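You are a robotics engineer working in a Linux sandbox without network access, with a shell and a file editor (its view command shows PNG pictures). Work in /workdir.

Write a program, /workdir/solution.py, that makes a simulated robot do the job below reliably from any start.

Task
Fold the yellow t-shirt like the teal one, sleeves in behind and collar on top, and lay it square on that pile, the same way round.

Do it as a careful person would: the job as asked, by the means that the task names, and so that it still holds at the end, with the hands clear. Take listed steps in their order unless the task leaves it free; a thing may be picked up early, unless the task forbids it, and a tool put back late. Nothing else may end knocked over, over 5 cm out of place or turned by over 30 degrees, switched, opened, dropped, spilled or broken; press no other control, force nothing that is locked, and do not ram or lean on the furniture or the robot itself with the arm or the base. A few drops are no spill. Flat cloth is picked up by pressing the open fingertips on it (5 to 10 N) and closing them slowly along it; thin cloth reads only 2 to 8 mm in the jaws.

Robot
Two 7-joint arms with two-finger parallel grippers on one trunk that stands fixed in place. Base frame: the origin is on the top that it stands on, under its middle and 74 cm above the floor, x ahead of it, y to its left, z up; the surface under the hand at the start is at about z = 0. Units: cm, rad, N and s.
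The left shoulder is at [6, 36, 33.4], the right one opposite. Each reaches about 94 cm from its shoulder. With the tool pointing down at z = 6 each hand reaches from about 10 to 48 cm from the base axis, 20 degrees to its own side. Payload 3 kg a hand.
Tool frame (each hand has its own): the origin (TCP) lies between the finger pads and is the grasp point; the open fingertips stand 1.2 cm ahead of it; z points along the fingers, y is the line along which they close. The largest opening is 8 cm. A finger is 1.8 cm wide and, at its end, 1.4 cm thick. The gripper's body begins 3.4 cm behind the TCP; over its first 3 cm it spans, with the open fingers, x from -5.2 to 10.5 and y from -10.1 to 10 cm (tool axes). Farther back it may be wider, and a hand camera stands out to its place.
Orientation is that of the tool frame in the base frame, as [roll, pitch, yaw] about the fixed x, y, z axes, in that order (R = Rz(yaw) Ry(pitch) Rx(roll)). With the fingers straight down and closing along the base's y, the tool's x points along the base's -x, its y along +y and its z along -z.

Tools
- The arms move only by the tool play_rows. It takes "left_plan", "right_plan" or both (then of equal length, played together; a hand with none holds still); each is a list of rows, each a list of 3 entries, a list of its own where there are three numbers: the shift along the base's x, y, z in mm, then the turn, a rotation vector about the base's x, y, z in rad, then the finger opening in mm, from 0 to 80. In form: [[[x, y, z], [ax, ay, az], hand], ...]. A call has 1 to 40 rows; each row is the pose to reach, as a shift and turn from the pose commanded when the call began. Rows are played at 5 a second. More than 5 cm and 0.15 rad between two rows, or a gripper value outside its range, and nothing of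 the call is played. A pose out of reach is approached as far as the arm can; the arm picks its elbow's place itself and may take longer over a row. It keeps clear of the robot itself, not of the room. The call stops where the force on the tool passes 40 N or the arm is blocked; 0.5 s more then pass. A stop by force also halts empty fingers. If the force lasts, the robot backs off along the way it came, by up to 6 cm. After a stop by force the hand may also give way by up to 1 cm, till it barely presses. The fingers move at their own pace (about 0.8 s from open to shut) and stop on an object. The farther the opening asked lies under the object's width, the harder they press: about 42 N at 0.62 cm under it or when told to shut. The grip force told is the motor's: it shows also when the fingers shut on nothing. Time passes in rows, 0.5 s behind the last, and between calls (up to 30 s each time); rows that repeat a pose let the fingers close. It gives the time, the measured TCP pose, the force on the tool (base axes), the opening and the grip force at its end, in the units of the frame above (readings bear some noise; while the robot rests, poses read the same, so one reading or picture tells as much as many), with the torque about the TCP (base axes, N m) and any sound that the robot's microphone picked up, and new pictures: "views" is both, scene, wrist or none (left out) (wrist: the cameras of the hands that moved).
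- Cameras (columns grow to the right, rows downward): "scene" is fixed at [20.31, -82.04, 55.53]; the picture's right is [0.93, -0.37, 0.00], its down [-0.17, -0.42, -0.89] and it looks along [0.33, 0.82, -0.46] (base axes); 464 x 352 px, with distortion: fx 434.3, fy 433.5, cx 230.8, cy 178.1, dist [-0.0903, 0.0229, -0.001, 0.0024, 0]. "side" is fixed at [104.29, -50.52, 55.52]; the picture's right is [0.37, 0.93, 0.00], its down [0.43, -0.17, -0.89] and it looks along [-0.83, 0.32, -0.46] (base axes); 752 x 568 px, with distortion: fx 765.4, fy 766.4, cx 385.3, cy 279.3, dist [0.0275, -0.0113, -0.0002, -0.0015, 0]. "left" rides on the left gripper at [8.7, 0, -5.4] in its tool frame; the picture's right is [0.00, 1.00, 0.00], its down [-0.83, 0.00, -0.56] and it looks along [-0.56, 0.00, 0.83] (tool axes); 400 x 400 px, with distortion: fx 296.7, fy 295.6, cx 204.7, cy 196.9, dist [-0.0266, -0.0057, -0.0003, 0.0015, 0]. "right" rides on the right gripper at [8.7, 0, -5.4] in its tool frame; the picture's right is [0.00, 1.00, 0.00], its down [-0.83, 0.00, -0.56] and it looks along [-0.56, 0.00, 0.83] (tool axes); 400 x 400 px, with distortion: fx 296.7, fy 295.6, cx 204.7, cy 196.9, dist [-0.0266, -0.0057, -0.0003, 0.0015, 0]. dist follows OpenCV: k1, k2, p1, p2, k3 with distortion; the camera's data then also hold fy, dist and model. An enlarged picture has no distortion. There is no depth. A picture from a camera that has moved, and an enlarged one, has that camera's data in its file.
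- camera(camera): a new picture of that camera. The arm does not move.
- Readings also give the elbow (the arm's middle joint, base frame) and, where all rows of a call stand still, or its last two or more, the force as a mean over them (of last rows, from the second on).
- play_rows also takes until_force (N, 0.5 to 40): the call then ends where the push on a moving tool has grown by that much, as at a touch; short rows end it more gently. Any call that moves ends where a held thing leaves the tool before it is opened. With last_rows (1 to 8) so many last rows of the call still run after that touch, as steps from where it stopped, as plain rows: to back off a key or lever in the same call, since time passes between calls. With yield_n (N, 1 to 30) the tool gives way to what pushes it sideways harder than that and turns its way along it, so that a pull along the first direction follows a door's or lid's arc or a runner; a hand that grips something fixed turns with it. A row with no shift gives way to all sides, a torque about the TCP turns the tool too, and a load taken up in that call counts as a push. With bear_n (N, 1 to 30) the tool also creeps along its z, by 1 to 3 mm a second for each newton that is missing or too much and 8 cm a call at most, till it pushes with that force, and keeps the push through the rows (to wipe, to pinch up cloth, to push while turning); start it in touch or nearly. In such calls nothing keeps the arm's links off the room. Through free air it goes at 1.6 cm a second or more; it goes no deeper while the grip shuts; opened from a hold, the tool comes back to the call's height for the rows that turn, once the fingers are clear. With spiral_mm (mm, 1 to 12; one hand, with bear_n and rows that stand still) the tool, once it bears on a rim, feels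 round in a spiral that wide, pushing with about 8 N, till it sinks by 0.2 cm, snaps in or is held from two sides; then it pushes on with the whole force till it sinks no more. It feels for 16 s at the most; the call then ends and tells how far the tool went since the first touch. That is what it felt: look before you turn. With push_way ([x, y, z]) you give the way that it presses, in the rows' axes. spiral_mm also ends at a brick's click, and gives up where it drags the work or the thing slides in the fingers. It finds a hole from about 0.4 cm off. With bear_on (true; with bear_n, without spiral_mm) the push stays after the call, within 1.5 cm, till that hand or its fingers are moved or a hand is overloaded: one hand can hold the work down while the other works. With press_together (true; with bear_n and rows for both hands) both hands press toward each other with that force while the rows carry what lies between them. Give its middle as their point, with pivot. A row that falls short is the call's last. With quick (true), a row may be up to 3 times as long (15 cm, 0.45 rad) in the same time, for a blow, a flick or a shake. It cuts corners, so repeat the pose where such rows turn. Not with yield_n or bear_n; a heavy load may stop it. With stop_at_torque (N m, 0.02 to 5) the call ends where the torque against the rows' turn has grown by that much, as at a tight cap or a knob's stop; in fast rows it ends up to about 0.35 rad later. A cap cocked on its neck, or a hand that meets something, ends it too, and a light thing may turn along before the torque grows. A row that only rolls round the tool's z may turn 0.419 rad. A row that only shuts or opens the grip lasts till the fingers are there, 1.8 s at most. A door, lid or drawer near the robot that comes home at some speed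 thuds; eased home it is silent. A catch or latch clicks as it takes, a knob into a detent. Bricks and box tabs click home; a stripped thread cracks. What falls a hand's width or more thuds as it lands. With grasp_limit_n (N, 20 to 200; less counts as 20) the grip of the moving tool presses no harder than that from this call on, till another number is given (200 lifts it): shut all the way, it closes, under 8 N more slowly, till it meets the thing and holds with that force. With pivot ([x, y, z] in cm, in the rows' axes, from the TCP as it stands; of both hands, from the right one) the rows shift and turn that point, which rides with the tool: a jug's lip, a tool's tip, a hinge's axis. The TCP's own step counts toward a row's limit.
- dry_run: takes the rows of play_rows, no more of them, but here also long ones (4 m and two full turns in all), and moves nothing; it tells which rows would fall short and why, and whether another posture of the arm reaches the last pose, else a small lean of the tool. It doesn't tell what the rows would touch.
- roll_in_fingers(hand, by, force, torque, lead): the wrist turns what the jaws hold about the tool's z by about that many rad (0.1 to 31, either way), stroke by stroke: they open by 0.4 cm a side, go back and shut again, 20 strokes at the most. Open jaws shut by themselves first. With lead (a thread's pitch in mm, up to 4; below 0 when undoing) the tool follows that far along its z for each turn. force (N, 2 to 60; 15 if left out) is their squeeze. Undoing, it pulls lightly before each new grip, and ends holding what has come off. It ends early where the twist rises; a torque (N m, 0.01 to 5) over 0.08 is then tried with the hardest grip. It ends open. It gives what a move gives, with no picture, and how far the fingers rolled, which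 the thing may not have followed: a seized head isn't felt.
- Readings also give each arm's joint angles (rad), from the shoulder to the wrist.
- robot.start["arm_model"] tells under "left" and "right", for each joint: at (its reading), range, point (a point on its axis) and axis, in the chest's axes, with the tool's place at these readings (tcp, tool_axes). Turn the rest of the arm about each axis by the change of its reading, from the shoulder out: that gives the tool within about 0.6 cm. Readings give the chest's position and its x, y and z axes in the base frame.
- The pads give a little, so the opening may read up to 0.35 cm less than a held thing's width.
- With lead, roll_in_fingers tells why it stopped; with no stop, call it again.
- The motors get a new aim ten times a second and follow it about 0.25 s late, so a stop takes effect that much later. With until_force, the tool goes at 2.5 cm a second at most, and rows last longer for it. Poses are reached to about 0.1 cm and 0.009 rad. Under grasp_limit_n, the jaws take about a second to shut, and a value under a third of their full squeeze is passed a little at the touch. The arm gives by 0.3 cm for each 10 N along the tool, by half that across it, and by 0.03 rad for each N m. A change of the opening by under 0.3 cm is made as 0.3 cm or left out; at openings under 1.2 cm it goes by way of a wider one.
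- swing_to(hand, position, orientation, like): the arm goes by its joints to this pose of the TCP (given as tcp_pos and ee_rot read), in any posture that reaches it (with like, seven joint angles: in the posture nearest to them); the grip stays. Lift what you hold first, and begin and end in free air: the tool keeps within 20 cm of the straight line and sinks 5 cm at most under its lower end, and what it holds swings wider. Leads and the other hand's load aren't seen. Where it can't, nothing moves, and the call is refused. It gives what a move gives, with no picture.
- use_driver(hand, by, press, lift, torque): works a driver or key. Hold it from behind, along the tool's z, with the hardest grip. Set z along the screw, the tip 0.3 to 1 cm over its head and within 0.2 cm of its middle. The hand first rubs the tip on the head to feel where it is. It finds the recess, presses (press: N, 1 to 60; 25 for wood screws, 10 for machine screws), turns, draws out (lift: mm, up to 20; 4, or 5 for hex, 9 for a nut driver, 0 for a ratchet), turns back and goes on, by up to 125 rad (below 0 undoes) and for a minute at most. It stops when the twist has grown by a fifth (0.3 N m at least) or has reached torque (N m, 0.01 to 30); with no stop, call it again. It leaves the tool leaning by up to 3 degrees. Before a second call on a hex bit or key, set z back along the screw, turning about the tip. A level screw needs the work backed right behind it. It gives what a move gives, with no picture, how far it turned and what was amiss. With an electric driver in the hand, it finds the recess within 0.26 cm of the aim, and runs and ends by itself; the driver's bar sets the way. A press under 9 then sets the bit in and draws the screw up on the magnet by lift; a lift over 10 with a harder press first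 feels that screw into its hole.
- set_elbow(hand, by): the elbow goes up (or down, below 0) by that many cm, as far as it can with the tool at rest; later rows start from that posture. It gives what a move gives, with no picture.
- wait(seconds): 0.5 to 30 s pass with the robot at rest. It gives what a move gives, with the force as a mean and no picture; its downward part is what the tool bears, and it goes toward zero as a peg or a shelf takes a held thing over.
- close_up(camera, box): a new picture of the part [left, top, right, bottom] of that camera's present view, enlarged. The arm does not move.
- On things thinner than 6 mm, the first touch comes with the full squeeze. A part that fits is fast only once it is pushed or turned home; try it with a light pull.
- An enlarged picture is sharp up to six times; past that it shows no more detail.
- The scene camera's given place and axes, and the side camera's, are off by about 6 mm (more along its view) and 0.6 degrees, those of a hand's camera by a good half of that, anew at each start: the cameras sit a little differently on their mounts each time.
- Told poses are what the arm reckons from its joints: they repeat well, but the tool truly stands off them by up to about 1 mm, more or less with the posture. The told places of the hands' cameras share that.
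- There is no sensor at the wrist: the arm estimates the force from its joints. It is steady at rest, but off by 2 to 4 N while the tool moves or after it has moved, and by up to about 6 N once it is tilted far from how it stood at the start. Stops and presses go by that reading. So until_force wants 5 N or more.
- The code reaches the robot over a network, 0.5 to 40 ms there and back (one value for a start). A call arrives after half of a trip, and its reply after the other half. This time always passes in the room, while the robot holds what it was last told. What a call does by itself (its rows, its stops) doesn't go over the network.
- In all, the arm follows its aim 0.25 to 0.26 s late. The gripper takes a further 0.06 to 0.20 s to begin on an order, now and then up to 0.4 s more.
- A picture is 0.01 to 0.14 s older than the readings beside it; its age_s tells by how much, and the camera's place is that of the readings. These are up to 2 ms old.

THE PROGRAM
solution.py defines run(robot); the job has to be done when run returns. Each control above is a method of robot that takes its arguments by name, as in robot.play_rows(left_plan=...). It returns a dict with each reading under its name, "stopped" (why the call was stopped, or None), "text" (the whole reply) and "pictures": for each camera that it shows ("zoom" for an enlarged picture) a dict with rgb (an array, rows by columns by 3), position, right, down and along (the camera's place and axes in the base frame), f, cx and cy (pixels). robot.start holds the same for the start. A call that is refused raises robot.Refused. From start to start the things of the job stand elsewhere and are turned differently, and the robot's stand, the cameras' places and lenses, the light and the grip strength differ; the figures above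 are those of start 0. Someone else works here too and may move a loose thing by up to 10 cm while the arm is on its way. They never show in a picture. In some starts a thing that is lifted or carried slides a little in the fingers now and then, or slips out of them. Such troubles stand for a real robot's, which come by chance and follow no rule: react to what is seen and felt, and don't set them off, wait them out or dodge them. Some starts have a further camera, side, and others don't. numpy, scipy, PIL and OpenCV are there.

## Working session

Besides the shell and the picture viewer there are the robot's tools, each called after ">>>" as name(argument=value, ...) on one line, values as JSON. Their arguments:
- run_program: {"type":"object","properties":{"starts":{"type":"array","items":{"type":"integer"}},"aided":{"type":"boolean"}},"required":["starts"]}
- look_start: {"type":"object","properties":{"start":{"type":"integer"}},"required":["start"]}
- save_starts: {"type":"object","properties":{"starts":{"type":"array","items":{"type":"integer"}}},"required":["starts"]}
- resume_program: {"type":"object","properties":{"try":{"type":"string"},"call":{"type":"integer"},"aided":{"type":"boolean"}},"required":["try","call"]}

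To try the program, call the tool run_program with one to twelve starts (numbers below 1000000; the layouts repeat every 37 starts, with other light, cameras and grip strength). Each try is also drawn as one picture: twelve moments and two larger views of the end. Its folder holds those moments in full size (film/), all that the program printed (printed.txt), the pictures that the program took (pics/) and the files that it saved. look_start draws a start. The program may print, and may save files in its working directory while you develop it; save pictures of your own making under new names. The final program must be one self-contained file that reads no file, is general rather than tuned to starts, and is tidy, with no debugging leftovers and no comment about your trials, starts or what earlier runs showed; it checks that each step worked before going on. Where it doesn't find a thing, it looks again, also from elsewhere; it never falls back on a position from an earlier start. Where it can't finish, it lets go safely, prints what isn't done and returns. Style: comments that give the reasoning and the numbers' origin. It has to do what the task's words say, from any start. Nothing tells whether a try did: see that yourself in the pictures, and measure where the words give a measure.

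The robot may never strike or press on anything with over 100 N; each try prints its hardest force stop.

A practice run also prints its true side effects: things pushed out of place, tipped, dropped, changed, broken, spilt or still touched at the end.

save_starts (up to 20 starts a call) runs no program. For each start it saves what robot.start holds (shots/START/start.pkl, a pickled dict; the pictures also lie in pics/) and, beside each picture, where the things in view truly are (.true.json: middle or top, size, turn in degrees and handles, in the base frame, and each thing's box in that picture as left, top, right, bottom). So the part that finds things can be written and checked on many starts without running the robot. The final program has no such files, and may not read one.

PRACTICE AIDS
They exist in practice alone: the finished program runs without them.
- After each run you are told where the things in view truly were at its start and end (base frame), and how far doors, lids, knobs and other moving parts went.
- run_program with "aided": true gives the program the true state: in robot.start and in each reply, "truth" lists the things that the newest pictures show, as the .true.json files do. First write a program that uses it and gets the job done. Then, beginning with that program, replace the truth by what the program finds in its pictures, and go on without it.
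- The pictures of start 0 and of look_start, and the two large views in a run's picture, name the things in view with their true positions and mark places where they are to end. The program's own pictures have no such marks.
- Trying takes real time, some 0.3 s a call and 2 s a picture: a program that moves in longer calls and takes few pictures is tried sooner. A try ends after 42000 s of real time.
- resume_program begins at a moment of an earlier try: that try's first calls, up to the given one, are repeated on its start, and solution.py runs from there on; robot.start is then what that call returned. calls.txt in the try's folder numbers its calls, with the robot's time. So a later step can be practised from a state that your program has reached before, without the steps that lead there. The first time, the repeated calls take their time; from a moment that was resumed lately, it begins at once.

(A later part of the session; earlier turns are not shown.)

```bash
cd /workdir; cat dev/e_see.py dev/f_moves.py
```

```text
def is_print(rgb, saturation=0.3):
    h, s, v = hsv(rgb)
    return ((h < 20) | (h > 345) | ((h > 74) & (h < 150))) & (s > saturation) & (v > 0.1)


def is_shirt(rgb):
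    return is_yellow(rgb) | is_print(rgb, 0.55)


def unhidden(pic):
    v, u = np.indices(pic['rgb'].shape[:2])
    return ((v - pic['cy']) / pic['f'] < 0.24) | (abs(u - pic['cx']) / pic['f'] < 0.3)


def signed_distance(mask):
    return np.where(mask, ndimage.distance_transform_edt(mask) - 0.5, 0.5 - ndimage.distance_transform_edt(~mask))


class Shape:
    def __init__(self, pics, centre, z, test=is_shirt):
        self.grid = grid = Grid(centre, 45, 0.25)
        self.pics, self.z = pics, z(grid.xy) if callable(z) else np.full((grid.n, grid.n), z)
        depths = []
        for pic in pics:
            vote = grid.sample(pic, np.where(test(pic['rgb']), 1, -1) * unhidden(pic), self.z)
            seen = abs(vote) > 1e-3
            if (vote > 0).any():
                nearest = ndimage.distance_transform_edt(~seen, return_distances=False, return_indices=True)
                blob = ndimage.binary_fill_holes(ndimage.binary_opening(vote[tuple(nearest)] > 0, iterations=2))
                depths.append(np.where(ndimage.binary_closing(seen), signed_distance(blob) * grid.step, np.nan))
        low, high = (how.reduce(depths + [np.full_like(self.z, np.nan)]) for how in (np.fmin, np.fmax))
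        both = np.nan_to_num(low + np.minimum(high - low, 0.8) / 2, nan=-1)
        self.mask = ndimage.binary_fill_holes(largest(ndimage.gaussian_filter(both, 1) > 0))
        self.points = grid.xy[self.mask]
        self.area = len(self.points) * grid.step ** 2
        self.depth = signed_distance(self.mask) * grid.step
        self.printed = ((self.depth > 2) & (sum(grid.sample(p, is_print(p['rgb']), self.z) for p in pics) > 0.5)).sum() * grid.step ** 2
        self.outline = np.zeros((0, 2))
        if self.area:
            ring = max(cv2.findContours(self.mask.astype(np.uint8), cv2.RETR_EXTERNAL, cv2.CHAIN_APPROX_NONE)[0], key=len)
            ring = ndimage.gaussian_filter1d(grid.origin + grid.step * ring[:, 0, ::-1], 1.0, axis=0, mode='wrap')
            self.outline = along_edges(ring if cv2.contourArea(ring.astype(np.float32), True) > 0 else ring[::-1], 0.25)

    def inside(self, xy):
        return self.grid.read(self.depth, np.asarray(xy, float))

    def raised(self, xy):
        return np.concatenate([xy, self.grid.read(self.z, xy)[..., None]], -1)

    def extent(self, frame, axis, ats, way):
        local = frame.local(self.points)
        return np.array([way * (way * local[abs(local[:, 1 - axis] - at) < 0.4, axis]).max(initial=-99) for at in ats])

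    def tip(self, near, way, reach, room, inset=1.15):
        points = self.grid.xy[(self.depth > inset) & (length(self.grid.xy - near) < reach)]
        points = points[room.footing(points) > 1]
        return points[np.argmax(points @ way)] if len(points) else None

    def change(self, pic, spot):
        near = Grid(spot, 7, 0.5)
        rows = np.indices(pic['rgb'].shape[:2])[0]
        vote = near.sample(pic, np.where(is_shirt(pic['rgb']), 1, -1) * ((rows - pic['cy']) / pic['f'] < 0.22), self.raised(near.xy)[..., 2])
        depth = self.inside(near.xy)
        gone, come = (((sign * depth > 1.5) & (sign * vote < -0.5)).mean() for sign in (1, -1))
        LOG('   still', gone, come)
        return max(gone, come / 2)

    def lobes(self, room):
        core = self.depth > min(4.5, 0.8 * self.depth.max())
        beyond, nearest = ndimage.distance_transform_edt(~core, return_indices=True)
        beyond = beyond * self.grid.step * (self.depth > 1.1) * (room.footing(self.grid.xy) > 1.3)
        found = []
        for _ in range(6):
            index = np.unravel_index(beyond.argmax(), beyond.shape)
            spot = self.grid.xy[index]
            found.append((beyond[index], spot, bearing(self.grid.xy[tuple(nearest[:, index[0], index[1]])] - spot)))
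            beyond[length(self.grid.xy - spot) < 6] = 0
        return found

    def corners(self):
        ring, found = self.outline, []
        arm = np.arange(6, 45)
        for i in range(len(ring)):
            lines = []
            for part in (ring[(i + arm) % len(ring)], ring[(i - arm) % len(ring)]):
                middle = part.mean(0)
                spread, axes = np.linalg.eigh(np.cov((part - middle).T))
                lines.append((middle, axes[:, 1] * np.sign(axes[:, 1] @ (middle - ring[i])), np.sqrt(abs(spread[0]))))
            (p, u, rough_u), (q, v, rough_v) = lines
            angle = np.arccos(np.clip(u @ v, -1, 1))
            if not 0.95 < angle < 2.0 or self.inside(ring[i] + 3 * (u + v)) < 1:
                continue
            apex = p + u * np.linalg.solve(np.c_[u, -v], q - p)[0]
            found.append(Corner(rough_u + rough_v + 0.3 * length(apex - ring[i]) + 0.6 * abs(angle - 1.5), apex, (u, v)))
        best = []
        for corner in sorted(found, key=lambda c: c.flaw):
            if all(length(corner.apex - other.apex) > 6 for other in best):
                best.append(corner)
        return best


Corner = collections.namedtuple('Corner', 'flaw apex edges')
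OUTLINE = along_edges(mirrored(HALF_OUTLINE), 0.6)
FLAT_SIDE = OUTLINE[OUTLINE[:, 0] > -5.8]
TOP_EDGE = FLAT_SIDE[(FLAT_SIDE[:, 1] > -8) | (FLAT_SIDE[:, 0] > 19)]
COLLAR = OUTLINE[(abs(OUTLINE[:, 0]) < 8.3) & (OUTLINE[:, 1] > -5)]
NECKLINE = along_edges(np.array([(-2, -6.8), (0, -7.2), (2, -6.8), (3.7, -5.7), (5, -4)]), 0.3)


def misfit(misses):
    return float(np.sqrt(np.mean(np.minimum(np.square(misses), 1.44))))


def fit(shape, points, frame):
    def misses(p):
        depth = shape.inside(Frame(p[:2], p[2] / 20, frame.sign)(points))
        return depth - np.clip(np.median(depth), -0.7, 0.7)
    found = optimize.least_squares(misses, [*frame.origin, 20 * frame.angle], loss='cauchy', f_scale=0.6, max_nfev=40)
    return misfit(found.fun), Frame(found.x[:2], found.x[2] / 20, frame.sign)


def find_folded(shape):
    middle, _, degrees = cv2.minAreaRect(shape.outline.astype(np.float32))
    return sorted((fit(shape, PILE_OUTLINE, Frame(middle, np.radians(degrees + 90 * k))) for k in range(4)), key=lambda f: f[0])


def find_pile(pics, near):
    shape = Shape(pics, near, PILE_TOP - 0.4, is_teal)
    return find_folded(shape)[0] if shape.area > 300 else (np.inf, None)


def find_tops(shape):
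    ring, found = shape.outline, []
    cuff, collar = HALF_OUTLINE[7], HALF_OUTLINE[3]
    for sign in (1, -1):
        other = np.roll(ring, -93 * sign, 0)
        angles = np.pi / 2 + bearing(other - ring) - bearing((collar - cuff) * [sign, 1])
        frames = [Frame(p - Frame((0, 0), a, sign)((cuff + collar) / 2), a, sign) for p, a in zip((ring + other)[::2] / 2, angles[::2])]
        rough = np.minimum(abs(shape.inside([f(TOP_EDGE) for f in frames])), 2.5).mean(1)
        minima = np.flatnonzero(rough == ndimage.minimum_filter1d(rough, 11, mode='wrap'))
        for i in minima[np.argsort(rough[minima])[:3]]:
            flaw, frame = fit(shape, TOP_EDGE, frames[i])
            collar_flaw, own = fit(shape, COLLAR, frame)
            if flaw < 0.37:
                found.append((flaw, frame))
            elif flaw < 0.56 and collar_flaw < 0.23 and length(own.origin - frame.origin) < 2:
                found.append((flaw, own))
    return sorted(found, key=lambda f: f[0])


def neckline_contrast(shape, frame):
    normal = direction(np.gradient(NECKLINE, axis=0)) @ [[0, 1], [-1, 0]]
    shifts = patch(np.arange(-1.2, 1.3, 0.2), np.arange(-1, 1.1, 0.2))[:, None]
    best = 0
    for pic in shape.pics:
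        light = np.log(cv2.GaussianBlur(pic['rgb'].astype(np.float32).sum(-1), (0, 0), 0.6) + 1)
        outer, seam, inner = (cv2.remap(light, *project(pic, shape.raised(frame(NECKLINE + shifts + d * normal))), cv2.INTER_LINEAR) for d in (-0.55, 0, 0.55))
        dark = ndimage.uniform_filter1d(np.minimum(outer, inner) - seam, 5, axis=1)
        best = max(best, np.percentile(dark, 30, axis=1).max())
    return best


def face_up(shape, frame):
    return shape.printed > 1.5 or neckline_contrast(shape, frame) > 0.025


def hem_frame(corner, across, along):
    sign = np.sign(wrap(bearing(across) - bearing(along)))
    turned = Frame((0, 0), bearing(along + unit(bearing(across) - sign * np.pi / 2)), sign)
    return Frame(corner.apex - turned(HALF_OUTLINE[10]), turned.angle, sign)


def find_flat_sides(shape, corners):
    for corner in corners:
        for across, along in itertools.permutations(corner.edges):
            hem = hem_frame(corner, across, along)
            fits = [fit(shape, COLLAR, Frame(hem([x, 0]), hem.angle, hem.sign)) for x in (-3, 0, 3)]
            for flaw, collar in sorted(fits, key=lambda f: f[0]):
                x, y = hem.local(collar.origin)
                LOG('   flat?', corner.apex, flaw, x, y, wrap(collar.angle - hem.angle)) if abs(x) < 8 and abs(y) < 8 else None
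                if flaw < 0.3 and -4 < x < 2.5 and abs(y) < 3 and abs(wrap(collar.angle - hem.angle)) < 0.3:
                    yield flaw + 0.1 * abs(x), collar, hem
                    break


def squared(shape, heading):
    middle, _, degrees = cv2.minAreaRect(shape.outline.astype(np.float32))
    frame = Frame(middle, min(np.radians(degrees + 90 * np.arange(4)), key=lambda a: abs(wrap(a - heading))))
    reach = np.ptp(frame.local(shape.outline)[:, 1]) / 2
    ys = np.linspace(2.5 - reach, reach - 5, 10)
    slope, shift = np.polyfit(ys, (shape.extent(frame, 0, ys, 1) + shape.extent(frame, 0, ys, -1)) / 2, 1)
    return Frame(frame([shift, 0]), frame.angle - np.arctan(slope))


def measure_packet(shape, heading):
    frame = squared(shape, heading)
    local = frame.local(shape.outline)
    size = np.ptp(local, axis=0)
    frame = Frame(frame([0, local[:, 1].min() + size[1] / 2]), frame.angle)
    LOG('packet size', size, 'sides', *(shape.extent(frame, 0, np.linspace(-8, 7, 6), way).round(1) for way in (1, -1)), 'ends', *(shape.extent(frame, 1, np.arange(-7.5, 8, 2.5), way).round(1) for way in (1, -1)))
    return frame, size


def untidiness(shape, pile):
    both = Shape(shape.pics, pile.origin, PILE_TOP + 0.5, lambda rgb: is_teal(rgb) | is_shirt(rgb))
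    own, whole = (np.percentile(pile.local(s.outline), (2, 98), axis=0) for s in (shape, both))
    off = max(abs(own - [-PILE_HALF, PILE_HALF]).max(), abs(whole - own).max())
    size = abs(own[1] - own[0] - 2 * PILE_HALF).max()
    frame, span = measure_packet(shape, pile.angle)
    sides = np.array([way * shape.extent(frame, axis, np.linspace(-1, 1, 30) * (span[1 - axis] / 2 - 1), way) for axis in (0, 1) for way in (1, -1)])
    jut = (sides.max(1) - np.percentile(sides, 70, axis=1)).max()
    LOG('LANDED own', own, 'whole', whole, 'off', off, 'size', own[1] - own[0], 'jut', jut)
    return max(off / 2.5, size / 2.5, jut / 1.5)


Pinch = collections.namedtuple('Pinch', 'opening thickness least further')
AT_SEAM = Pinch(30, 0, 0.14, 0.8)
AT_TIP = Pinch(28, 0.2, 0.14, 0.8)
AT_CORNER = Pinch(30, 0, 0.22, 0.6)
AT_OPEN_HEM = Pinch(42, 0, 0.32, 1.3)
AT_STRIP = Pinch(40, 0.15, 0.26, 0.3)
AT_PACKET = Pinch(38, 0.5, 0.4, 0.3)


class Setback(Exception):
    pass


class NoWay(Setback):
    pass


class Lost(Exception):
    pass


def at_speed(stops, speed):
    return [dict(stop, speed=speed) for stop in stops]


def spaced(stop, more):
    return {h: shifted(stop[h], more / 2 * direction((stop[h] - stop[OTHER[h]])[:2])) for h in HANDS}


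class Worker:
    def __init__(self, robot):
        self.arms = Arms(robot)
        self.holding = set()
        self.room = self.plan = None
        self.failed_plans = []
        self.gains = dict.fromkeys(HANDS, np.ones(3))
        self.empty_pinches = self.alarms = 0
        self.dice = np.random.default_rng(0)

    def move(self, *stops, **options):
        if not self.arms.move(*stops, **options):
            self.failed_plans += [self.plan] if self.plan and 'left the' not in str(self.arms.reading['stopped']) else []
            raise Setback(self.arms.reading['stopped'] or 'an arm fell short')
        self.check_hold()

    def check_hold(self):
        if any(self.arms.width(h) < 0.08 for h in self.holding):
            raise Setback('the cloth slipped out of the fingers')

    def swing(self, goal):
        todo = list(goal)
        for _ in range(2):
            todo = [h for h in todo if not self.arms.swing(h, goal[h])]
        if todo and len(goal) == 2:
            first, second = todo[0], OTHER[todo[0]]
            if any(self.arms.swing(second, p) for p in PARKED[second]):
                todo = [h for h in (first, second) if not self.arms.swing(h, goal[h])]
        return todo

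    def picture(self, hand):
        return balanced(self.arms.picture(hand), self.gains[hand])

    def look(self, target):
        for ahead, apart in ((15, 27), (22, 32), (12, 38)):
            if not self.swing({h: camera_pose(np.array([0.5 * target[0] + ahead, 0.6 * target[1] + apart * SIDE[h], 56]), target) for h in HANDS}):
                break
        return [self.picture(h) for h in HANDS]

    def watch(self, hand, target, height):
        offsets = np.vstack([[0, 0], *(r * unit(np.arange(6) * np.pi / 3) for r in (11, 22))])
        eyes = np.array([(*(target + offset), height) for offset in offsets for _ in range(5)])
        poses = np.array([camera_pose(eye, target, middle_yaw(hand, target) + 0.9 * (k % 5 - 2)) for k, eye in enumerate(eyes)])
        spheres, cost = self.room.arm_cost(hand, poses)
        theirs = links(OTHER[hand], self.arms.now(OTHER[hand]))[0]
        seen = np.c_[target + np.vstack([[0, 0], 13 * unit(np.arange(6) * np.pi / 3)]), np.zeros(7)]
        sight = np.linspace(eyes[:, None], seen, 8).transpose(1, 0, 2, 3).reshape(len(eyes), -1, 1, 3)
        cost += worry(gaps(spheres, theirs) - 2) + 0.5 * worry((length(sight - theirs) - RADII).min((1, 2)) / 2)
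        cost += 0.015 * length(eyes[:, :2] - target) + 0.03 * abs(poses[:, 3] - self.arms.now(hand)[3])
        if not any(self.arms.swing(hand, p) for p in poses[np.argsort(cost)[:8]]):
            raise NoWay('no way to a place to look from')
        return [self.picture(hand)]

    def first_clash(self, room, stops):
        steps, ends = self.arms.steps(stops)
        poses = {h: np.array([step.get(h, self.arms.now(h)) for step in steps]) for h in HANDS}
        meet = gaps(*(links(h, poses[h])[0] for h in HANDS), first=11) < 0
        for hands, bad in [(HANDS, meet)] + [([h], room.headroom(poses[h]) < 0) for h in steps[0]]:
            if bad[2:].any():
                LOG('   clash', hands, 'stop', int(np.searchsorted(ends, 2 + bad[2:].argmax())))
                return hands, int(np.searchsorted(ends, 2 + bad[2:].argmax()))
        return None

    def ready_poses(self, plan, variety):
        offsets = np.vstack([[0, 0], *(r * unit(np.arange(6) * np.pi / 3) for r in (4, 8))])
        poses, spheres, costs = {}, {}, {}
        for h, first in plan.stops[0].items():
            above = [shifted(backed(first, up), offset) for up in (17, 24) for offset in offsets]
            poses[h] = np.array([self.arms.now(h)] if h in self.holding else above if h in plan.pinching else [first])
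            spheres[h], cost = self.room.arm_cost(h, poses[h])
            costs[h] = (cost + worry(links(h, poses[h])[1] - 23) + worry(length(poses[h][:, :2]) - 16)
                        + 0.03 * length(poses[h][:, :3] - first[:3]) + variety * self.dice.random(len(cost)))
        total = costs['left'][:, None] + costs['right'] + worry((gaps(spheres['left'][:, None], spheres['right']) - 3) / 2)
        return {h: poses[h][k] for h, k in zip(HANDS, np.unravel_index(total.argmin(), total.shape)) if h not in self.holding}

    def approach(self, plans):
        for failed, plan, hand in itertools.product(self.failed_plans[-3:], plans, HANDS):
            plan.shun(hand, [stop[hand] for stop in failed.stops], itertools.repeat(0.3))
        swings = 0
        for attempt in range(60):
            plan = self.plan = min(plans, key=lambda p: p.cost)
            ready, miss = self.ready_poses(plan, 0.15 * swings), None
            if attempt % 12 == 11 or any(length((self.arms.now(h) - p)[:3]) > 13 or abs((self.arms.now(h) - p)[3]) > 1.1 for h, p in ready.items()):
                swings += 1
                if swings > 8:
                    break
                refused = self.swing(ready)
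                miss = refused and (refused, 0)
            stops = [{h: stop[h] for h in plan.moving} for stop in plan.stops]
            hover = {h: backed(p, 9, 55) if h in plan.pinching else p for h, p in stops[0].items()}
            miss = miss or self.first_clash(plan.room, [hover, *stops]) or self.arms.first_miss([hover, *stops])
            if not miss:
                LOG('plan cost', plan.cost, 'extra', plan.extra, 'tries', attempt, 'swings', swings)
                return plan, hover, stops
            for hand, other_plan in itertools.product(miss[0], plans):
                other_plan.shun(hand, [plan.stops[max(miss[1] - back, 0)][hand] for back in (1, 2)], (0.8, 0.25))
        raise NoWay('the arms have no way for the next step')

    def pinch(self, poses, pinches):
        low = {h: changed(p, p[2] + 0.12 + pinches[h].thickness + 0.5 * length(p[4:6]), pinches[h].opening) for h, p in poses.items()}
        shut = {h: changed(p, grip=0) for h, p in low.items()}
        self.move({h: backed(p, 2.0) for h, p in low.items()}, dict(low, speed=6))
        self.arms.move(low, low, shut, shut, bear_n=8, push_way=[0, 0, -1])

    def take(self, shape, plans):
        if not plans:
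            raise NoWay('no place to take the cloth to')
        plan, hover, stops = self.approach(plans)
        if plan.pinching:
            self.move(hover, views='wrist')
            change = max(shape.change(balanced(self.arms.reading['pictures'][h], self.gains[h]), stops[0][h][:2]) for h in plan.pinching)
            self.alarms = self.alarms + 1 if change > 0.15 * (1 + self.alarms) else 0
            if self.alarms:
                raise Setback('the shirt has been moved')
            self.pinch({h: stops[0][h] for h in plan.pinching}, plan.pinching)
            for _ in range(2):
                thin = {h: pinch for h, pinch in plan.pinching.items() if self.arms.width(h) < pinch.least}
                if thin:
                    LOG('REPINCH', list(thin), [self.arms.width(h) for h in thin])
                    clear = [{h: backed(self.arms.now(h), 0.8) for h in thin}, {h: backed(self.arms.now(h), 2.5, thin[h].opening) for h in thin}]
                    self.arms.move(*clear) or self.move(*clear)
                    for stop, h in itertools.product(stops if len(plan.moving) == 2 else [], thin):
                        stop[h] = shifted(stop[h], thin[h].further * direction((stop[OTHER[h]] - stop[h])[:2]))
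                    self.pinch({h: stops[0][h] for h in thin}, thin)
            self.holding |= set(plan.pinching)
            self.empty_pinches = self.empty_pinches + 1 if any(self.arms.width(h) < 0.14 for h in plan.pinching) else 0
            if self.empty_pinches:
                raise Setback('a pinch caught nothing')
        return stops[1:], plan.note

    def lifted(self):
        return {h: shifted(self.arms.now(h), (0, 0, 1.2)) for h in self.holding}

    def release(self, hands, onward=None):
        self.holding -= set(hands)
        if hands:
            self.arms.move({h: changed(self.arms.now(h), grip=20 if onward else 32) for h in hands})
            if onward:
                self.arms.move(dict({h: changed(onward[h], grip=32) for h in hands}, speed=8))
            self.arms.move({h: backed(self.arms.now(h), 4) for h in hands}, {h: backed(self.arms.now(h), 12, 80) for h in hands})

    def carry_and_lay(self, stops, feel=0.0, speeds=(23, 22, 11), sweep=False):
        if feel:
            self.move(self.lifted(), *at_speed(stops[:4], speeds[0]))
            self.arms.move(dict(spaced(stops[4], feel), speed=2.5), until_force=6)
            self.check_hold()
            lacking = length((stops[4]['left'] - stops[4]['right'])[:2]) + feel - length((self.arms.now('left') - self.arms.now('right'))[:2])
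            LOG('stretch lacking', lacking)
            stops = [spaced(stop, -max(lacking, 0)) for stop in stops]
        else:
            self.move(self.lifted(), *at_speed([*stops[:3], stops[4]], speeds[0]))
        onward = stops.pop() if sweep else None
        self.move(*at_speed(stops[5:-1], speeds[1]), *at_speed(stops[-1:], speeds[2]))
        self.release(HANDS, onward)

    def see_pile(self, pics, near, beyond=0):
        flaw, pile = find_pile(pics, near.origin)
        LOG('   pile', flaw, pile and (near.local(pile.origin).round(1).tolist(), round(np.degrees(wrap(pile.angle - near.angle)), 1)))
        if flaw < 0.45 and length(pile.origin - near.origin) >= beyond:
            self.room.pile = Frame(pile.origin, near.angle + wrap(4 * (pile.angle - near.angle)) / 4)
        return flaw < 0.45

    def watch_pile(self, target):
        hand = min(HANDS, key=lambda h: length(target - BASE[h]))
        self.swing({OTHER[hand]: PARKED[OTHER[hand]][0]})
        return self.watch(hand, target, 46)

    def push_pile(self, goal, loaded):
        plan, hover, stops = self.approach(push_plans(self.room, goal, loaded))
        hand, = hover
        beside, touch, *_, end = (stop[hand] for stop in stops)
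        LOG('PUSH', hand, self.room.pile.local(goal.origin), 'lean', length(touch[4:6]), 'yaw', wrap(touch[3] - goal.angle), 'at', self.room.pile.local(touch[:2]))
        self.move(hover, {hand: backed(beside, 4)}, {hand: beside, 'speed': 8}, {hand: touch, 'speed': 6})
        self.arms.move({hand: end, 'speed': 9})
        now = self.arms.now(hand)
        self.room.pile = Frame(goal.origin + (now - end)[:2], goal.angle)
        clear = shifted(now, 0.6 * (beside - touch)[:2])
        self.move({hand: clear}, {hand: backed(clear, 12, 80)})

    def move_bare_pile(self, goal):
        for _ in range(3):
            before = self.room.pile.origin
            if length(before - goal.origin) > 3.5:
                self.push_pile(goal, loaded=False)
            expected = self.room.pile
            self.see_pile(self.watch_pile(expected.origin), expected) or self.see_pile(self.look((before + expected.origin) / 2), expected)
            LOG.truth(LOG.last, 'PUSHED')
            if length(self.room.pile.origin - goal.origin) <= 3.5:
                return
```

```bash
cd /workdir; cat dev/g_job.py dev/x17.py
```

```text
LAST_FRESH_START = 900
Option = collections.namedtuple('Option', 'grips pinches tracks site cost')


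class Job(Worker):
    def __init__(self, robot):
        super().__init__(robot)
        self.stage, self.centre, self.heading, self.berth = 'open', None, 0.0, None
        self.home = self.waiting = self.seat = None
        self.lays, self.tried = [], collections.Counter()
        self.shakes, self.landings = [], 0

    def survey(self):
        for x, y, z in ((33, 24, 72), (24, 36, 70), (42, 24, 64)):
            self.swing({h: camera_pose(np.array([x, y * SIDE[h], z]), [x + 7, y * SIDE[h]]) for h in HANDS})
            pics = [self.picture(h) for h in HANDS]
            LOG.truth(LOG.last, 'SURVEY')
            if not self.room:
                for k, h in enumerate(HANDS):
                    gains = colour_gains(pics[k], np.pad(patch(range(16), SIDE[h] * np.arange(9, 23)), ((0, 0), (0, 1))))
                    pics[k], self.gains[h] = balanced(pics[k], gains), gains * self.gains[h]
                LOG('gains', *self.gains.values())
                flaw, pile = min((find_pile([pic], (35, 28 * SIDE[h])) for h, pic in zip(HANDS, pics)), key=lambda f: f[0])
                if flaw > 0.6:
                    continue
                self.room, self.home, self.waiting = Room(*find_table(pics), pile), pile, pile
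                LOG('room', flaw, self.room.edges, pile.origin, round(np.degrees(pile.angle)))
            shape = max((Shape(pics, (35, y), self.cloth_height) for y in (-20, 25)), key=lambda s: s.area)
            if shape.area > 100:
                self.centre = shape.points.mean(0)
                return shape
        raise Lost('the yellow shirt was not found' if self.room else 'the pile was not found')

    def make_room(self, shape):
        rated = []
        for room in waiting_rooms(self.room):
            if room is self.room or shape.inside(way_of(self.home, room.pile)).max() < 0:
                room.docks = find_docks(room, self.home)
                cost = sum(least_cost(room, kind) for kind in ('side', 'hem', 'shoulders'))
                LOG('waiting', self.home.local(room.pile.origin), cost)
                rated.append((cost + 0.5 * (room is not self.room), room))
                if cost < 7.5:
                    break
        self.room = min(rated, key=lambda r: r[0])[1]
        self.waiting, self.room.pile = self.room.pile, self.home
        if self.waiting is not self.home:
            self.move_bare_pile(self.waiting)

    def cloth_height(self, xy):
        return self.room.height(xy) + dict(strip=1.0, packet=1.7, landed=2.0, home=2.0).get(self.stage, 0.5)

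    def see_shirt(self):
        for _ in range(2):
            pics = (self.watch_pile if self.stage in ('landed', 'home') else self.look)(self.centre)
            LOG.truth(LOG.last, 'LOOK ' + self.stage)
            if self.stage not in ('landed', 'home'):
                self.see_pile(pics, self.room.pile, beyond=2)
            shape = Shape(pics, self.centre, self.cloth_height)
            if shape.area < 100:
                return self.survey()
            before, self.centre = self.centre, shape.points.mean(0)
            if length(self.centre - before) < 15:
                break
        LOG('area', round(shape.area), 'print', shape.printed)
        return shape

    def inset(self, usual):
        return usual + 0.4 * min(self.empty_pinches, 3)

    def carry_plan(self, grips, pinches, tracks, cost, note, twist_cost):
        tracks = carried(grips, tracks)
        cost += 0.3 * worry(self.room.off_robot(swept({h: track[1:5] for h, track in tracks.items()})).min())
        cost += 0.003 * length(tracks['left'][4] - tracks['left'][1])
        return Plan(self.room, facing(tracks), pinches, cost, note, twist_cost=twist_cost)

    def lay_plans(self, options):
        options = [o for o in options if direction(o.grips['left'] - o.grips['right'])[1] > -0.75
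                   and min(self.room.footing(o.grips[h][:2]) for h in o.pinches) > 0.7]
        options.sort(key=lambda o: o.site.total + o.cost + min(reach_cost(o.grips) / 2, 5))
        return [self.carry_plan(grips, pinches, {h: self.room.over_pile(site.frame(track)) for h, track in tracks.items()}, site.cost + cost, site, 0.4)
                for grips, pinches, tracks, site, cost in options[:30]]

    def shake_out(self, shape, spot, heading, part):
        plans = []
        for holder in self.holding or HANDS:
            sleeve_hand = OTHER[holder] if part == 'hem' else holder
            later = least_cost(self.room, 'wide', [sleeve_hand])
            for site in sites(self.room, 'cone', holder)[:6]:
                high, low = site.frame(site.lay.tracks[holder][:2])
                middle = [middle_yaw(holder, xy) for xy in (spot, high)]
                h0, h1 = middle + wrap(np.array([heading, site.frame.angle + np.pi]) - middle)
                track = [(*spot, h0), (*(spot + 0.15 * (high - spot))[:2], max(24, spot[2]), h0), (*(spot + high)[:2] / 2, 50, (h0 + h1) / 2),
                         (*high[:2], 55, h1), (*low, h1)]
                plans.append(Plan(self.room, {holder: track}, {} if self.holding else {holder: AT_TIP}, site.cost + 0.5 * later, (site.frame, sleeve_hand),
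                                  (0,) if self.holding else TWISTS[:5] + (np.pi,)))
        stops, (frame, sleeve_hand) = self.take(shape, plans)
        self.stage, self.centre = 'open', frame([0, 15])
        self.shakes = [part] if self.lays else self.shakes + [part]
        self.lays, self.tried = [], collections.Counter(held=part == 'held')
        self.move(self.lifted(), *stops)

        holder, = self.holding
        held = self.arms.now(holder)[:3]
        shape = Shape(self.watch(OTHER[holder], frame([0, 6]), 40), frame([0, 6]), self.cloth_height)
        LOG.truth(LOG.last, 'WATCH cone')
        points = shape.grid.xy[shape.depth > self.inset(1.0)]
        points = points[(length(points - frame([0, 4])) < 20) & (self.room.footing(points) > 1)]
        if not len(points):
            self.put_down()
            raise Setback('the trailing tip is out of reach')
        grips = {holder: held, OTHER[holder]: self.room.spot(points[length(points - held[:2]).argmax()])}
        stops, site = self.take(shape, self.lay_plans(Option(grips, {OTHER[holder]: AT_SEAM}, site.lay.tracks, site, 0) for site in sites(self.room, 'wide', sleeve_hand)))
        LOG('WIDE', site.frame.origin, round(np.degrees(site.frame.angle)), site.frame.sign, 'sleeve hand', sleeve_hand, 'laycost', site.lay.cost)
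        self.centre = site.frame([0, -15])
        self.carry_and_lay(stops, feel=2.0)

    def shoulder_grip(self, shape, top, x):
        return self.room.spot(top([x, np.clip(shape.extent(top, 1, [x], 1)[0], -5.5, -1) - self.inset(1.3)]))

    def lay_on_side(self, shape, tops, corners):
        options = []
        for flaw, collar, hem in find_flat_sides(shape, corners) if shape.area > 1150 and shape.printed > 15 else ():
            grips = self.shoulder_grip(shape, collar, SHOULDER[0]), self.room.spot(hem([HEM_FOLD[0], -43 + self.inset(1.4)]))
            chord = length((grips[0] - grips[1])[:2])
            LOG('  side', collar.sign, 'flaw', flaw, 'chord', chord, 'inside', shape.inside(grips[0][:2]))
            if shape.inside(grips[0][:2]) > 0.8 and (flaw < 0.33 and abs(chord - CHORD) < 1.3 or 'hem' in self.lays):
                flaw += 0.25 * all(top.sign != collar.sign for _, top in tops)
                options += [Option(pair(hand, *grips), {hand: AT_SEAM, OTHER[hand]: AT_OPEN_HEM}, pair(hand, *side_tracks(site.lay.drag, chord + STRETCH)), site, 2 * flaw)
                            for hand in HANDS for site in sites(self.room, 'side', hand) if site.frame.sign != collar.sign]
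        stops, site = self.take(shape, self.lay_plans(options))
        self.berth, self.centre, self.stage = site.frame, site.frame([-3, -20]), 'side'
        self.lays.append('side')
        LOG('SIDE berth', site.frame([0, -21.5]), round(np.degrees(site.frame.angle)), site.frame.sign, 'drag', site.lay.drag, 'last True')
        self.carry_and_lay(stops)

    def end_options(self, kind, grips, span, up):
        for hand, flips in itertools.product(HANDS, (False, True)):
            for site in sites(self.room, kind, hand):
                yield Option(pair(hand, *grips[::-1 if flips else 1]), dict.fromkeys(HANDS, AT_CORNER if kind == 'hem' else AT_SEAM),
                             pair(hand, *end_tracks(kind, (span + STRETCH) / 2, site.lay.drag)), site, 3 * (up == flips))

    def lay_by_end(self, shape, kind, options, feel):
        stops, site = self.take(shape, self.lay_plans(options))
        self.centre = site.frame([0, -21])
        self.lays.append(kind)
        LOG('END LAY', kind, self.centre, round(np.degrees(site.frame.angle)), 'drag', site.lay.drag)
        self.carry_and_lay(stops, feel, sweep=kind == 'hem')

    def lay_by_hem(self, shape, tops, corners):
        options, up = [], shape.printed > 15
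        for a, b in itertools.permutations(corners, 2) if self.lays[-1:] != ['hem'] or not up else ():
            frame = Frame(b.apex, bearing(a.apex - b.apex) + np.pi / 2)
            if 27.5 < length(a.apex - b.apex) < 35 and all(frame.axes[1] @ sum(c.edges) > 0.7 and abs(c.edges @ frame.axes[0]).max() > 0.92 for c in (a, b)):
                grips = [self.room.spot(c.apex + self.inset(1.3) * sum(c.edges)) for c in (a, b)]
                options += self.end_options('hem', grips, 2 * (HALF_OUTLINE[10, 0] - self.inset(1.3)), up)
        self.lay_by_end(shape, 'hem', options, 0.8)

    def lay_by_shoulders(self, shape, tops, corners):
        options = []
        for _, top in tops[:1] if self.lays[-1:] != ['shoulders'] else ():
            top = Frame(top.origin, top.angle)
            xs = np.arange(11, 7, -0.5)
            seam = np.interp(xs, *HALF_OUTLINE[:8].T)
            flat = [xs[(shape.inside(top(np.c_[way * (xs + 1), seam - 1.8])) > 0.3) & (shape.extent(top, 1, way * xs, 1) < seam + 2.5)] * way for way in (1, -1)]
            LOG('  shoulders', [x[:1] for x in flat], 'up', face_up(shape, top))
            if all(len(x) for x in flat):
                grips = [self.shoulder_grip(shape, top, x[0]) for x in flat]
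                options += self.end_options('shoulders', grips, length((grips[0] - grips[1])[:2]), face_up(shape, top))
        self.lay_by_end(shape, 'shoulders', options, 0)

    def open_out(self, shape):
        tops = find_tops(shape)
        corners = [c for c in shape.corners() if c.flaw < 0.8 and shape.area > 480 and all(length(c.apex - top(CUFF)) > 11 for _, top in tops)]
        LOG('tops', [(round(f, 2), t.sign) for f, t in tops], 'corners', [(round(float(c.flaw), 2), c.apex.round(1).tolist()) for c in shape.corners()[:4]])
        for lay in (self.lay_on_side, self.lay_by_hem, self.lay_by_shoulders) if len(self.lays) < 4 and 'side' not in self.lays else ():
            attempt = lay.__name__, len(self.lays)
            if self.tried[attempt] < 3:
                self.tried[attempt] += 1
                try:
                    return lay(shape, tops, corners)
                except NoWay as why:
                    LOG('NoWay', lay.__name__, why)
        lobes = shape.lobes(self.room)
        if not self.shakes:
            lobes = sorted((lobe for lobe in lobes[1:] if lobe[0] > 0.8 * lobes[1][0]), key=lambda lobe: length(lobe[1] - lobes[0][1])) + lobes
        grips = [(top(CUFF), bearing(top([0, -25]) - top(CUFF)), 'cuff') for flaw, top in tops if flaw < 0.37]
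        grips += [(c.apex + self.inset(1.3) * sum(c.edges), bearing(sum(c.edges)), 'hem') for c in corners]
        grips += [(spot + self.inset(0) * unit(heading), heading, f'lobe {k}') for k, (_, spot, heading) in enumerate(lobes)]
        grips = [grip for grip in grips if self.room.footing(grip[0]) > 1.2]
        grips.sort(key=lambda grip: self.shakes[1:][-3:].count(grip[2]))
        skip = self.tried['shake'] // 2 % max(len(grips), 1)
        self.tried['shake'] += 1
        for spot, heading, part in (grips[skip:] + grips[:skip])[:4]:
            try:
                LOG('CONE', spot, part, part == 'hem')
                return self.shake_out(shape, self.room.spot(spot), heading, part)
            except NoWay:
                if self.holding:
                    raise
        raise Setback('no part of the shirt is in reach')

    def fold(self, shape, tracks, pinch, stage, sweep):
        tracks = [with_sweep(track, np.append(sweep, 0)) for track in tracks]
        stops, _ = self.take(shape, [Plan(self.room, facing(pair(hand, *tracks)), dict.fromkeys(HANDS, pinch), twist_cost=FOLD_TWIST_COST) for hand in HANDS])
        self.stage = stage
        self.move(self.lifted(), *at_speed(stops[:-1], 15))
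        self.release(HANDS, stops[-1] if any(sweep) else None)

    def fold_far_side(self, shape):
        far = [top for flaw, top in find_tops(shape) if top.sign != self.berth.sign and flaw < 0.45]
        if not far or face_up(shape, far[0]):
            return False
        flaw, frame = fit(shape, FLAT_SIDE, far[0])
        neck = frame([frame.local(far[0].origin)[0], 0])
        frame = Frame(neck, bearing(neck - frame([0, -43])), frame.sign)
        ys = np.arange(-39, -5, 3)
        near = -shape.extent(frame, 0, ys, -1) - fold_line(ys)
        bottom = shape.extent(frame, 1, np.arange(-5, 14, 3), -1) + 43.3
        side = shape.extent(frame, 0, ys[:7], 1) - 16.5
        cuff = shape.tip(far[0](CUFF), frame.axes[0] + 0.25 * frame.axes[1], 3.5, self.room, self.inset(0.9))
        hem = shape.tip(frame(HEM_CORNER), frame.axes[0] - frame.axes[1], 6, self.room, self.inset(1.0))
        worst = abs(np.r_[near, bottom, side]).max()
        LOG('half-laid flaw', flaw, 'worst', worst, 'near', near.round(1), 'bottom', bottom.round(1), 'far', side.round(1))
        if cuff is None or hem is None or worst > 2.0:
            return False
        tracks = []
        for spot, excess, line, end_z in ((cuff, near[-4:].mean(), FOLDS[1], 3.5), (hem, near[:4].mean(), FOLDS[0], 3.0)):
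            (x, y), z = frame.local(spot), self.room.spot(spot)[2]
            tracks.append(frame(arc((x, y), (2 * (line + 0.5 - 0.5 * excess) - x - 0.5 * (z - 1.5), y), z, end_z)))
        self.centre, self.heading = frame([0, -21]), frame.angle
        self.fold(shape, tracks, AT_SEAM, 'strip', -VARIANT.get('far', 0) * frame.axes[0])
        return True

    def fold_in_half(self, shape):
        frame = squared(shape, self.heading)
        frame = Frame(frame([0, shape.extent(frame, 1, [0], 1)[0] + 1.3]), frame.angle)
        flaw, collar = fit(shape, COLLAR, frame)
        ys = np.arange(-40, -5, 3)
        edges = np.array([way * shape.extent(frame, 0, ys, way) for way in (1, -1)])
        bottom = shape.extent(frame, 1, (1, -1) * (edges[:, 0] - 1.8), -1)
        LOG('strip collar', flaw, frame.local(collar.origin), wrap(collar.angle - frame.angle), 'edges', edges.round(1), 'bottom', bottom)
        if flaw > 0.4 or abs(frame.local(collar.origin)[0]) > 2 or abs(edges - fold_line(ys)).max() > 2.5 or abs(bottom + 43).max() > 4:
            return False
        tracks = []
        for way, edge, y in zip((1, -1), edges[:, 0], bottom + self.inset(1.1)):
            track = arc((way * (edge - self.inset(0.8)), y), (way * (edges[:, 0].mean() - 0.8), -50.3 - y), 1.5, 4.2)
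            tracks.append(frame(track + np.outer([0, 1, 1, 1, 0.6], [way * SPREAD, 0, 0])))
        self.centre = frame([0, -11])
        self.fold(shape, tracks, AT_STRIP, 'packet', 3.5 * frame.axes[1])
        return True

    def packet_grips(self, shape, frame, size):
        y = shape.extent(frame, 1, [-6, 6], -1).mean() + self.inset(1.3)
        xs = np.array([shape.extent(frame, 0, [y + 1], way)[0] - way * self.inset(1.0) for way in (1, -1)])
        grips = pair(corner_hand(self.room), *(self.room.spot(frame([x, y])) for x in xs))
        return grips, -xs - np.sign(xs) * SPREAD / 2, size[1] / 2 - y

    def transfer(self, shape):
        frame, size = measure_packet(shape, self.heading)
        if abs(size - [2 * FOLDS[1], 21]).max() > 3.5 or shape.printed > 1.5 or self.room.off_pile(frame.origin) < 5:
            return False
        grips, xs, hang = self.packet_grips(shape, frame, size)
        dock = best_dock(self.room, shape.outline, grips, 9)[1]
        if self.tried['docking'] < (1 if dock is self.room.pile else 2):
            self.tried['docking'] += 1
            self.move_bare_pile(dock)
            return True
        tracks = landing(self.room, xs, hang)
        if VARIANT.get('land'):
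            tracks = {h: with_sweep(track, np.append(-VARIANT['land'] * self.room.pile.axes[1], 0)) for h, track in tracks.items()}
        stops, _ = self.take(shape, [self.carry_plan(grips, dict.fromkeys(HANDS, AT_PACKET), tracks, 0, None, 0.5)])
        LOG('TRANSFER', VARIANT)
        self.stage, self.centre = 'landed', self.room.pile.origin
        self.landings += 1
        self.carry_and_lay(stops, speeds=(17, 14, 10), sweep=bool(VARIANT.get('land')))
        return True

    def check_landing(self, shape):
        pile = self.room.pile
        if untidiness(shape, pile) > min(0.8 + 0.1 * self.landings, 1) or not face_up(shape, Frame(pile([0, PILE_HALF[1]]), pile.angle)):
            return False
        packet = measure_packet(shape, pile.angle)[0]
        self.stage, self.seat = 'home', Frame(packet.local(pile.origin), pile.angle - packet.angle)
        return self.bring_home(shape)

    def bring_home(self, shape):
        packet = measure_packet(shape, self.room.pile.angle)[0]
        self.room.pile = Frame(packet(self.seat.origin), packet.angle + self.seat.angle)
        LOG('HOME', self.home.local(self.room.pile.origin), np.degrees(wrap(self.room.pile.angle - self.home.angle)), untidiness(shape, self.room.pile))
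        if length(self.room.pile.origin - self.home.origin) < 2.5:
            self.stage = 'done' if untidiness(shape, self.room.pile) < 1.25 else 'open'
        else:
            self.push_pile(self.home, loaded=True)
            self.centre = self.room.pile.origin
        return True

    def late(self):
        return self.arms.reading['time_s'] > LAST_FRESH_START

    def put_down(self):
        for hand in list(self.holding):
            now = self.arms.now(hand)
            self.arms.move({hand: np.r_[self.centre, PILE_TOP + 4, now[3:]]})
        self.release(list(self.holding))

    def recover(self):
        self.holding = {h for h in self.holding if self.arms.width(h) > 0.08}
        aloft = [h for h in self.holding if self.arms.now(h)[2] > 16 or self.room.inside_edge(self.arms.now(h)[:2]) < 0]
        keeper = max(aloft, key=lambda h: self.room.free(self.arms.now(h)[:2]), default=None)
        self.release([h for h in HANDS if h != keeper and (self.arms.grip[h] < 50 or self.arms.now(h)[2] < 12)])
        if keeper and not self.late() and not self.tried['held']:
            self.tried['held'] += 1
            now = self.arms.now(keeper)
            self.shake_out(None, now[:3], now[3], 'held')
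        self.put_down()

    def step(self, shape):
        steps = dict(side=[self.fold_far_side], strip=[self.fold_in_half, self.fold_far_side], packet=[self.transfer, self.fold_in_half],
                     landed=[self.check_landing, self.transfer], home=[self.bring_home], open=[])
        self.tried[self.stage, len(self.lays)] += 1
        if self.tried[self.stage, len(self.lays)] < 7 and any(step(shape) for step in steps[self.stage]):
            return
        if self.stage == 'home':
            raise Lost('the pile could not be pushed back to its place')
        if self.late() and ('side' in self.lays or not self.lays):
            raise Lost('the shirt is not folded neatly on the pile, and there is no time to begin again')
        self.stage = 'open'
        if length(self.room.pile.origin - self.waiting.origin) > 9 and self.tried['clearing'] < 2:
            self.tried['clearing'] += 1
            return self.push_pile(self.waiting, loaded=True)
        self.open_out(shape)

    def work(self):
        shape = self.survey()
        while self.stage != 'done':
            if self.arms.reading['time_s'] > LAST_FRESH_START + 300:
                raise Lost('time ran out before the shirt lay folded on the pile')
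            try:
                if shape is None:
                    self.recover()
                elif not self.room.docks:
                    self.make_room(shape)
                    if self.waiting is self.home:
                        continue
                else:
                    self.step(shape)
                shape = self.stage == 'done' or self.see_shirt()
            except Setback as why:
                LOG('SETBACK', why)
                shape = None

    def give_up(self):
        self.recover() if self.room else None
        for _ in range(3):
            if self.room and length(self.room.pile.origin - self.home.origin) > 3:
                try:
                    self.push_pile(self.home, loaded=True)
                except Setback:
                    self.recover()

    def run(self):
        try:
            self.work()
            LOG('END done')
        except Lost as why:
            print('Not done:', why)
            LOG('END lost', why)
            self.tried['held'] += 1
            self.give_up()


class Done(Exception):
    pass


class Test(Job):
    def see_shirt(self):
        shape = Job.see_shirt(self)
        if time.time() - LOG.t0 > CAP - dict(open=1500, side=900, strip=600, packet=300).get(self.stage, -600):
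            raise Done
        return shape

    def close_ups(self):
        for camera in ('scene', 'side'):
            try:
                pic = self.arms.robot.camera(camera=camera)['pictures'][camera]
                u, v = project(pic, np.append(self.room.pile.origin, 4.0))
                r = pic['f'] * 19 / length(np.append(self.room.pile.origin, 4.0) - pic['position'])
                rows, cols = pic['rgb'].shape[:2]
                self.arms.robot.close_up(camera=camera, box=[int(max(u - r, 0)), int(max(v - 0.75 * r, 0)), int(min(u + r, cols)), int(min(v + 0.75 * r, rows))])
            except Exception as e:
                LOG('no', camera, str(e)[:50])

    def check_landing(self, shape):
        self.close_ups()
        return Job.check_landing(self, shape)


def run(robot):
    global CAP
    CAP = 135 * 60
    try:
        Test(robot).run()
    except Done:
        LOG('END capped')
    except Exception:
        import traceback
        LOG('FAILED', traceback.format_exc()[-900:])
```

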